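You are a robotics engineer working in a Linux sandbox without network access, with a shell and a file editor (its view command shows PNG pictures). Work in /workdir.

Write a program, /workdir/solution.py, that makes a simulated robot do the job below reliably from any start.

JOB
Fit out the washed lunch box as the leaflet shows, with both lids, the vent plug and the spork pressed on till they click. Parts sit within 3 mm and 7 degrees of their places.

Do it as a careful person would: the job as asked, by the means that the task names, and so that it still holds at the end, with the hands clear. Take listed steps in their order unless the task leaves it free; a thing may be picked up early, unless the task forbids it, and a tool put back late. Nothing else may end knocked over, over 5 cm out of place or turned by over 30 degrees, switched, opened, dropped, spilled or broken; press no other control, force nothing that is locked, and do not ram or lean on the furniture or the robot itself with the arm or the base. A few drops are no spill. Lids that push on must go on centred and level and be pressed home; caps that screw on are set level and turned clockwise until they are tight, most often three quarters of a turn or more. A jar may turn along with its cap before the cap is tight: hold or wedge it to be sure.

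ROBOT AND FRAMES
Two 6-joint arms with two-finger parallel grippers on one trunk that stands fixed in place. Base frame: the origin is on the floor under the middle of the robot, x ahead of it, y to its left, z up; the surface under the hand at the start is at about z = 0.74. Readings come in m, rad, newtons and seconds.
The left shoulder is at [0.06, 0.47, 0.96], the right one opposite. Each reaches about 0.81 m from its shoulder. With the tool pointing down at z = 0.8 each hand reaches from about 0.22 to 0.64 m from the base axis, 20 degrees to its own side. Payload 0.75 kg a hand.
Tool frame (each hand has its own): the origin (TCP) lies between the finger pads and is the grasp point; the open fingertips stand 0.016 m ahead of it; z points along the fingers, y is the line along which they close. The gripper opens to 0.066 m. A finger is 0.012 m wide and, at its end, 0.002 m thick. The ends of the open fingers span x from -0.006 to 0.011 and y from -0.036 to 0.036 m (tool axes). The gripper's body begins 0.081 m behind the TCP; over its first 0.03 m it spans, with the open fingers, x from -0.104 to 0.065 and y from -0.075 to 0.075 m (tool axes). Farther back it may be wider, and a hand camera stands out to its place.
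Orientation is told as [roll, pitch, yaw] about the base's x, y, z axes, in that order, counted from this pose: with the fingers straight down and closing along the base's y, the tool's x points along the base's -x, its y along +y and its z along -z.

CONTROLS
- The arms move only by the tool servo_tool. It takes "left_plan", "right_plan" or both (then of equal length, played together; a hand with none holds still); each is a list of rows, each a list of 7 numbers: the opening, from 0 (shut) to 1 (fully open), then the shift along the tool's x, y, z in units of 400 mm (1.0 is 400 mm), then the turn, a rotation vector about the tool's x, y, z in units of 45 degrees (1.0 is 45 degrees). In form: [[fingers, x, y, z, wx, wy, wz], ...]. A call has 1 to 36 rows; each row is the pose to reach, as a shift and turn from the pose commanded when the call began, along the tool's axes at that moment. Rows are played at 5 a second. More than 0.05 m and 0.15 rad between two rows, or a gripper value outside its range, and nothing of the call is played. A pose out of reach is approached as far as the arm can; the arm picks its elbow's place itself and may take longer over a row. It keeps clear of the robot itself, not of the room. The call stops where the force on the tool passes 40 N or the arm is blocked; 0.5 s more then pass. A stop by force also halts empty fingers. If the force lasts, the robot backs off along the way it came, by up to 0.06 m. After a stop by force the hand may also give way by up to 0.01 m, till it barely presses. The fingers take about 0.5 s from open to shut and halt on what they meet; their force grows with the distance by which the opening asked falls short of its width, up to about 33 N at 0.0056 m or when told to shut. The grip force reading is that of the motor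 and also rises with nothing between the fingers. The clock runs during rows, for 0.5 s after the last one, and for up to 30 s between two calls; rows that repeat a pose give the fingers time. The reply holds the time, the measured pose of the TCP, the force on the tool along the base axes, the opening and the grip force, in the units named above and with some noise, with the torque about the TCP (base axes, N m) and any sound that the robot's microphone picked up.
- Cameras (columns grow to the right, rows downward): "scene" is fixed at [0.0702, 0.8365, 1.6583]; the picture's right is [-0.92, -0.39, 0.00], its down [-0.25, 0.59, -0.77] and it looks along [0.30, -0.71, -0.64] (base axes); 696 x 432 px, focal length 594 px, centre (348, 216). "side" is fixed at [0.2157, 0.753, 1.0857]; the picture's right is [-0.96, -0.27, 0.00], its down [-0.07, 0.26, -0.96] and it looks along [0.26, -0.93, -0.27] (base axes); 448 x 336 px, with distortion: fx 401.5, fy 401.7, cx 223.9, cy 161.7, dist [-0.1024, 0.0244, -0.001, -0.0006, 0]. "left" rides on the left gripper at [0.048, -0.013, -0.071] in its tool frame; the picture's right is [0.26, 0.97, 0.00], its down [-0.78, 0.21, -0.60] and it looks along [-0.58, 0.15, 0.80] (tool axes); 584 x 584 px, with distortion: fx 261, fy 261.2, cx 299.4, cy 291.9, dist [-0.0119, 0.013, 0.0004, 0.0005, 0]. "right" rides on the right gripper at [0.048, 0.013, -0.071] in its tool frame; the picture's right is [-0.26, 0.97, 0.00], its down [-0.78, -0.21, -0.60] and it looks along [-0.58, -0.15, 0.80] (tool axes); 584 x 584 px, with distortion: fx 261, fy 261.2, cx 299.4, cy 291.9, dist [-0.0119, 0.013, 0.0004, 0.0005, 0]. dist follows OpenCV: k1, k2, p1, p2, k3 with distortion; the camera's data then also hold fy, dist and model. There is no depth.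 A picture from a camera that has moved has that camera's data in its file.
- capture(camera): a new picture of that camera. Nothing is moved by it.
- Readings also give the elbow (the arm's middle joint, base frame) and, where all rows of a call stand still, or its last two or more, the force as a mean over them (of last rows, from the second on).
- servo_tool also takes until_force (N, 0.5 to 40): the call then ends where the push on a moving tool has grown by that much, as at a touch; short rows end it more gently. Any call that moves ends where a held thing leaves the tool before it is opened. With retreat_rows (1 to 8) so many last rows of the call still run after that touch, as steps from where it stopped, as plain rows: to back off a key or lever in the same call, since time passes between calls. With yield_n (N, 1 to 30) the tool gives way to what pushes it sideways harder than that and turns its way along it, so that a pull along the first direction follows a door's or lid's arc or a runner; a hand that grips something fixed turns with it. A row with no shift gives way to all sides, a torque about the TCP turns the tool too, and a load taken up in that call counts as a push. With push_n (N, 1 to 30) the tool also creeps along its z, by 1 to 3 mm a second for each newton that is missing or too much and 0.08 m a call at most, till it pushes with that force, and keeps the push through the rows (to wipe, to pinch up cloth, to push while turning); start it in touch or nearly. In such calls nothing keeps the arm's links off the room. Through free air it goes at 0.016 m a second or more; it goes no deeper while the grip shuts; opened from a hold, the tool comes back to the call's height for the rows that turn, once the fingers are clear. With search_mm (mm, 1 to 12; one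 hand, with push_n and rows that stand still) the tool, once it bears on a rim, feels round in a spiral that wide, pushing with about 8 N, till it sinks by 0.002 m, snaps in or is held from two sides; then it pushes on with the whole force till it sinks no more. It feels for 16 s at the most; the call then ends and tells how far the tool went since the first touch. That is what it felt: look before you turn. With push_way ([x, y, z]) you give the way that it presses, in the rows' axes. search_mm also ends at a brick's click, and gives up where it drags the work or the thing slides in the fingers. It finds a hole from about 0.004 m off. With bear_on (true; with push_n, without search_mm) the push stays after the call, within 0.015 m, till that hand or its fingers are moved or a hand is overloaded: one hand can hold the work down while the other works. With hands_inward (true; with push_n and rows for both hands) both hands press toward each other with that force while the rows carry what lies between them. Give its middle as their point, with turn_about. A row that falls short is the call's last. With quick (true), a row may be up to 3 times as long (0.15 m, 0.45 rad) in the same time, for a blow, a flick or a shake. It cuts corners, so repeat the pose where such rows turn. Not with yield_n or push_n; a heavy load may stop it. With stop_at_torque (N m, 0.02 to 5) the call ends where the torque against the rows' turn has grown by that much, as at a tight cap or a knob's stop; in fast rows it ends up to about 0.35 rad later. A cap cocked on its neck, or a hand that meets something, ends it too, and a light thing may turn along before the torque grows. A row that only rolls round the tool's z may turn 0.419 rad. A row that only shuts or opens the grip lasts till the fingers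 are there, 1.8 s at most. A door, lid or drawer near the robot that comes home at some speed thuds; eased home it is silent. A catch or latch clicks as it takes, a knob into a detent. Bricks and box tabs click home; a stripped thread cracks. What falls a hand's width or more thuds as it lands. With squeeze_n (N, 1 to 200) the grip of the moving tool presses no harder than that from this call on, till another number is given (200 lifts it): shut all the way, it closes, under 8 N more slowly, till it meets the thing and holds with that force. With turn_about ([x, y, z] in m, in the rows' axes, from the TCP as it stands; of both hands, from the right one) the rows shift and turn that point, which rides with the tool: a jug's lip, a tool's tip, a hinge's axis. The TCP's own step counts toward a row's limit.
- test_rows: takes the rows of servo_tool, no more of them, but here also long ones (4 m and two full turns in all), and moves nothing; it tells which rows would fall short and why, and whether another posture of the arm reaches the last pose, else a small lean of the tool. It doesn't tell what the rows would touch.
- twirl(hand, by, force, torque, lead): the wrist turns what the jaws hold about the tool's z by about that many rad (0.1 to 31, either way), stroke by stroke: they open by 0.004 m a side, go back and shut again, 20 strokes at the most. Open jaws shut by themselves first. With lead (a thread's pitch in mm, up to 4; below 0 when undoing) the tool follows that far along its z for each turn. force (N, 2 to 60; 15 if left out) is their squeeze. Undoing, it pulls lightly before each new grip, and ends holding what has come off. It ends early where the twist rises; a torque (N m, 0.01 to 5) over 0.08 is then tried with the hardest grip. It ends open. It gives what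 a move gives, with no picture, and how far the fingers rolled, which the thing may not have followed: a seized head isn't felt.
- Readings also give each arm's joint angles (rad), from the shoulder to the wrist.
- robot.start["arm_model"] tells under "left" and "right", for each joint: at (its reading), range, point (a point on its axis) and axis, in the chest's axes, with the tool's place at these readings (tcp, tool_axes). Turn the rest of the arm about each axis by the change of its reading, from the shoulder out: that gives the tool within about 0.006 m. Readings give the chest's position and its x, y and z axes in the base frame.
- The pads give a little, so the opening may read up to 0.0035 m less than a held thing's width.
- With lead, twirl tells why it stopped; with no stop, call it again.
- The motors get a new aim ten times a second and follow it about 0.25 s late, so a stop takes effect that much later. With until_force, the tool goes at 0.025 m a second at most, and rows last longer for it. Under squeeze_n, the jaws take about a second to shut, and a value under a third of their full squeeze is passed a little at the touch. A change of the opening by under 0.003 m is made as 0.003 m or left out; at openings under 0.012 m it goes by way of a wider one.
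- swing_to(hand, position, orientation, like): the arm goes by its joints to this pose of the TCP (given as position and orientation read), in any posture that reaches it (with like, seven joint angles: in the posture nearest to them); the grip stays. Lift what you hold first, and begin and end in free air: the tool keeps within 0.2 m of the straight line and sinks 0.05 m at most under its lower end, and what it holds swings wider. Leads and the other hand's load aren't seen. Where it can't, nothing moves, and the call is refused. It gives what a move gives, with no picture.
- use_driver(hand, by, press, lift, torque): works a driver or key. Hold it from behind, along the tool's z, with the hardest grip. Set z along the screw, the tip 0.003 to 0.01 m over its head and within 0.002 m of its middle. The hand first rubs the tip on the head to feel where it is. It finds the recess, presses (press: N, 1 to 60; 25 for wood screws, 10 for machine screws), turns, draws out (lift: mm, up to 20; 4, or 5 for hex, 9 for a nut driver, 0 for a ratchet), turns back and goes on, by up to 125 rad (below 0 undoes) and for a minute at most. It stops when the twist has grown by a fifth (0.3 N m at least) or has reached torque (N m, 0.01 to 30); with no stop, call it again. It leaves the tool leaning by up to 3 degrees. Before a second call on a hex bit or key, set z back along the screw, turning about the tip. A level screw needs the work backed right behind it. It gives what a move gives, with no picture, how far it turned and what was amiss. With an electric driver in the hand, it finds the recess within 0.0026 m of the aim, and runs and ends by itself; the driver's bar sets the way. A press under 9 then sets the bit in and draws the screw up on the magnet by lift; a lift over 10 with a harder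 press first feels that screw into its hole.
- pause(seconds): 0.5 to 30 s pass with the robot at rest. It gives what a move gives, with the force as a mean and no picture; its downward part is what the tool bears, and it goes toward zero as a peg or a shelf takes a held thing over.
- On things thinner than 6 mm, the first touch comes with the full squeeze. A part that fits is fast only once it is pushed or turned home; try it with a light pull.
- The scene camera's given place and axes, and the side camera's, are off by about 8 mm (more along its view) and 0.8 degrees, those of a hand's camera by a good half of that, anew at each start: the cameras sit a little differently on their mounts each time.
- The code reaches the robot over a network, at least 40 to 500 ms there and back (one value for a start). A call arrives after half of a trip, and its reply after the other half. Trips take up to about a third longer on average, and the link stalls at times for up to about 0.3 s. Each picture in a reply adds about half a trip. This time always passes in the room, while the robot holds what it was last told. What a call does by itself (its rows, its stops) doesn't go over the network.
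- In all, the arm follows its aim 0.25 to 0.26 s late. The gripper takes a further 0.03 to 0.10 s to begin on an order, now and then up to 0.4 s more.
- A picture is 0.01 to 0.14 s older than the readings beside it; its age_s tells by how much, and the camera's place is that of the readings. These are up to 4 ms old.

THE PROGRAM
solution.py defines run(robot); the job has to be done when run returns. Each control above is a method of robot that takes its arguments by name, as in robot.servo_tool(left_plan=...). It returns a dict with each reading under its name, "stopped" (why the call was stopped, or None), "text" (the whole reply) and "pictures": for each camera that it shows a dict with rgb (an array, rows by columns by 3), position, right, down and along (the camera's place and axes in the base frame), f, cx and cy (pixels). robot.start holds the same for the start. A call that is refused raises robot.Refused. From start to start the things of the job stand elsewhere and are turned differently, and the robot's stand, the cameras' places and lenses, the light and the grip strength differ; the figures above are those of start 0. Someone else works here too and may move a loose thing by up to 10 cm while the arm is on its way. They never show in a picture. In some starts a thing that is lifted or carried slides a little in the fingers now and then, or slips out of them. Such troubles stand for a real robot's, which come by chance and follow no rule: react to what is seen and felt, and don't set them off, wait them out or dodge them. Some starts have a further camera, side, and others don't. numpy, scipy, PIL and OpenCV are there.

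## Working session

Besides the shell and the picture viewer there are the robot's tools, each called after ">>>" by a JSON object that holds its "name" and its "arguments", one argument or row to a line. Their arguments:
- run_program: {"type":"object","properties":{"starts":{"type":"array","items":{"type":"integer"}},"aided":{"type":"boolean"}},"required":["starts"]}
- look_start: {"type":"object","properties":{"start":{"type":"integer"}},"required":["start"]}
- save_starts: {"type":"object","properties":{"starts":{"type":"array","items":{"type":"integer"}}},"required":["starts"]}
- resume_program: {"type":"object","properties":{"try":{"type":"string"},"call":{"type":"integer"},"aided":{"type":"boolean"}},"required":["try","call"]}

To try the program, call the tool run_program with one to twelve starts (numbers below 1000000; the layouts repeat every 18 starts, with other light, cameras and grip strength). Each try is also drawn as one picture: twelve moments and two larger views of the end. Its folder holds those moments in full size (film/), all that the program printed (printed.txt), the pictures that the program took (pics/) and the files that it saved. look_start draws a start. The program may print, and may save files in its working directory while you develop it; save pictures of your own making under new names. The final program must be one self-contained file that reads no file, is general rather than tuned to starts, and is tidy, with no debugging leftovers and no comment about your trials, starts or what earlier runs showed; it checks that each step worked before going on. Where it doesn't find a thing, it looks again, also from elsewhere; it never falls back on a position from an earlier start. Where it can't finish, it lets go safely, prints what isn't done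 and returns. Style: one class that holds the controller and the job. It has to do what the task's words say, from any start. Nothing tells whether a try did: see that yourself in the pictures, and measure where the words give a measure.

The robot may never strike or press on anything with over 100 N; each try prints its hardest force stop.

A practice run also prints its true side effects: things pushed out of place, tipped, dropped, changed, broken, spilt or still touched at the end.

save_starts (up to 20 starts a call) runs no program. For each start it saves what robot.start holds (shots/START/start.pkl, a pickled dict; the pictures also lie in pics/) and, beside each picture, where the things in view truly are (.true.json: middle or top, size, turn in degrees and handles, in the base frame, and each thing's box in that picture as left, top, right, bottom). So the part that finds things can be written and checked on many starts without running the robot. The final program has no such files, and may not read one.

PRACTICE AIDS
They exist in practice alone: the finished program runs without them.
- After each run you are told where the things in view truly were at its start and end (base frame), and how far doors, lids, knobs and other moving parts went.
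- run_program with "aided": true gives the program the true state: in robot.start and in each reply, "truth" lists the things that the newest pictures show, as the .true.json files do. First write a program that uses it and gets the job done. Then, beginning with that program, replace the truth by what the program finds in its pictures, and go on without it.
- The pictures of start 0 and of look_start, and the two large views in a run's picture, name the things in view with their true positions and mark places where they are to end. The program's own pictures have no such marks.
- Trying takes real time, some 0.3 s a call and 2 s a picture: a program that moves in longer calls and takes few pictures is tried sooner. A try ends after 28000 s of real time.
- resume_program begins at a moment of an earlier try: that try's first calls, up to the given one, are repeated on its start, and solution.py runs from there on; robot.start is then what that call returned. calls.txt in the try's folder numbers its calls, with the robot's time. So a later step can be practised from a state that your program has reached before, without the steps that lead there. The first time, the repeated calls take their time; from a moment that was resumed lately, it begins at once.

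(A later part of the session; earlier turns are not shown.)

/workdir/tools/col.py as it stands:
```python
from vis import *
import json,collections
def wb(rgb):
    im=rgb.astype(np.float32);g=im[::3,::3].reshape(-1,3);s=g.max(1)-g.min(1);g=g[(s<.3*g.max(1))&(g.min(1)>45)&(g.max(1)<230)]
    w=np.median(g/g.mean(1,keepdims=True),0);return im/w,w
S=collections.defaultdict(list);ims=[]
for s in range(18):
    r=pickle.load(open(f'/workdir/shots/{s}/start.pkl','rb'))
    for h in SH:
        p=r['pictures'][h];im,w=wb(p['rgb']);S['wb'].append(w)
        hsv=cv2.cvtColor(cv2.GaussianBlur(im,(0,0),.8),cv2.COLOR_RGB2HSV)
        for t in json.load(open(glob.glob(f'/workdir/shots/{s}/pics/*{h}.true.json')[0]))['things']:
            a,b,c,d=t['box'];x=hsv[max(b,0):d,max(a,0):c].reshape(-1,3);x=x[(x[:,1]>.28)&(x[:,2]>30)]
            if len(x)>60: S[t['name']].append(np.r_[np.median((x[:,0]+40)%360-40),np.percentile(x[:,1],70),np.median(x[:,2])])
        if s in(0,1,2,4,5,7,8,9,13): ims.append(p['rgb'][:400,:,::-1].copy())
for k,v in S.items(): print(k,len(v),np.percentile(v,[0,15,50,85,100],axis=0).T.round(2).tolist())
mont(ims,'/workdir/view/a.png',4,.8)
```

View /workdir/view/a.png

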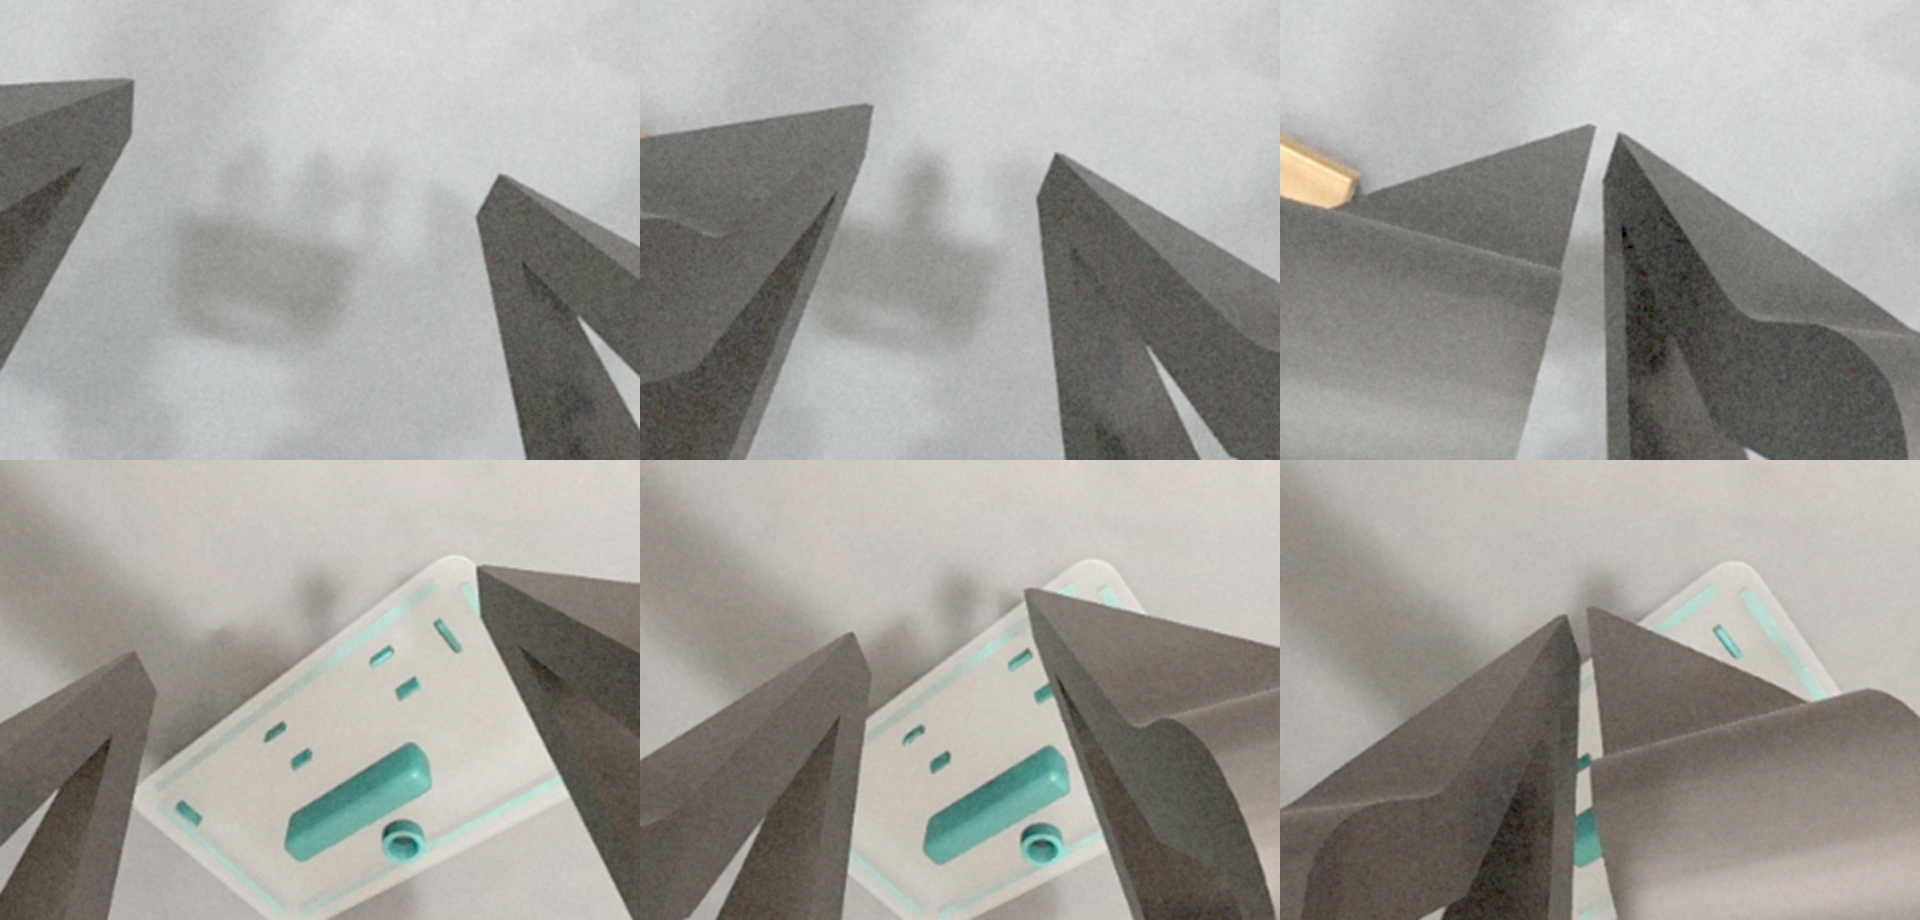

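```bash
cd /workdir/tools; sed -i "s/            a,b,c,d=t\['box'\]/            if 'box' not in t: continue\n            a,b,c,d=t['box']/; s/in(0,1,2,4,5,7,8,9,13)/in(0,1,2,5,7,13)/" col.py; python col.py
```

```text
wb 36 [[0.94, 1.0, 1.03, 1.05, 1.08], [0.99, 1.0, 1.01, 1.02, 1.04], [0.9, 0.95, 0.97, 0.99, 1.03]]
lunch box 36 [[177.97, 179.13, 180.15, 182.46, 183.91], [0.6, 0.63, 0.66, 0.69, 0.74], [65.31, 71.88, 84.41, 100.65, 123.09]]
long divider 24 [[41.12, 60.49, 66.1, 68.62, 69.92], [0.74, 0.77, 0.8, 0.82, 0.85], [64.79, 75.03, 93.73, 116.89, 150.43]]
short divider 25 [[32.05, 39.73, 41.77, 42.93, 44.92], [0.71, 0.83, 0.86, 0.88, 0.93], [83.92, 95.3, 123.42, 140.76, 177.88]]
ice pack 21 [[213.95, 214.23, 214.86, 215.53, 215.81], [0.61, 0.62, 0.67, 0.69, 0.69], [97.86, 145.74, 167.67, 196.85, 215.79]]
dressing pot lid 27 [[3.65, 4.16, 4.55, 5.25, 5.57], [0.64, 0.68, 0.73, 0.77, 0.79], [115.24, 142.11, 167.53, 181.5, 198.37]]
spork 28 [[22.69, 23.43, 24.5, 26.32, 26.83], [0.65, 0.69, 0.81, 0.84, 0.87], [104.32, 109.91, 158.67, 193.69, 229.55]]
spork rest 29 [[22.92, 23.9, 24.93, 26.62, 176.87], [0.57, 0.68, 0.8, 0.83, 0.87], [89.1, 110.13, 146.44, 181.9, 227.38]]
peg rack 26 [[30.15, 31.81, 34.53, 37.65, 39.38], [0.52, 0.55, 0.76, 0.8, 0.82], [53.05, 85.45, 109.92, 139.9, 150.99]]
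lunch box lid 26 [[174.15, 176.82, 179.27, 181.13, 182.74], [0.33, 0.6, 0.64, 0.69, 0.75], [44.71, 54.99, 71.86, 84.34, 137.46]]
vent plug 28 [[-18.37, -17.16, -15.59, -14.09, -11.43], [0.4, 0.42, 0.44, 0.44, 0.46], [82.44, 139.78, 163.1, 188.68, 208.2]]
leaflet 8 [[7.01, 9.92, 93.04, 171.66, 173.56], [0.53, 0.56, 0.64, 0.67, 0.7], [82.17, 86.04, 119.25, 145.06, 168.32]]
juice jug 1 [[25.08, 25.08, 25.08, 25.08, 25.08], [0.82, 0.82, 0.82, 0.82, 0.82], [139.9, 139.9, 139.9, 139.9, 139.9]]
```

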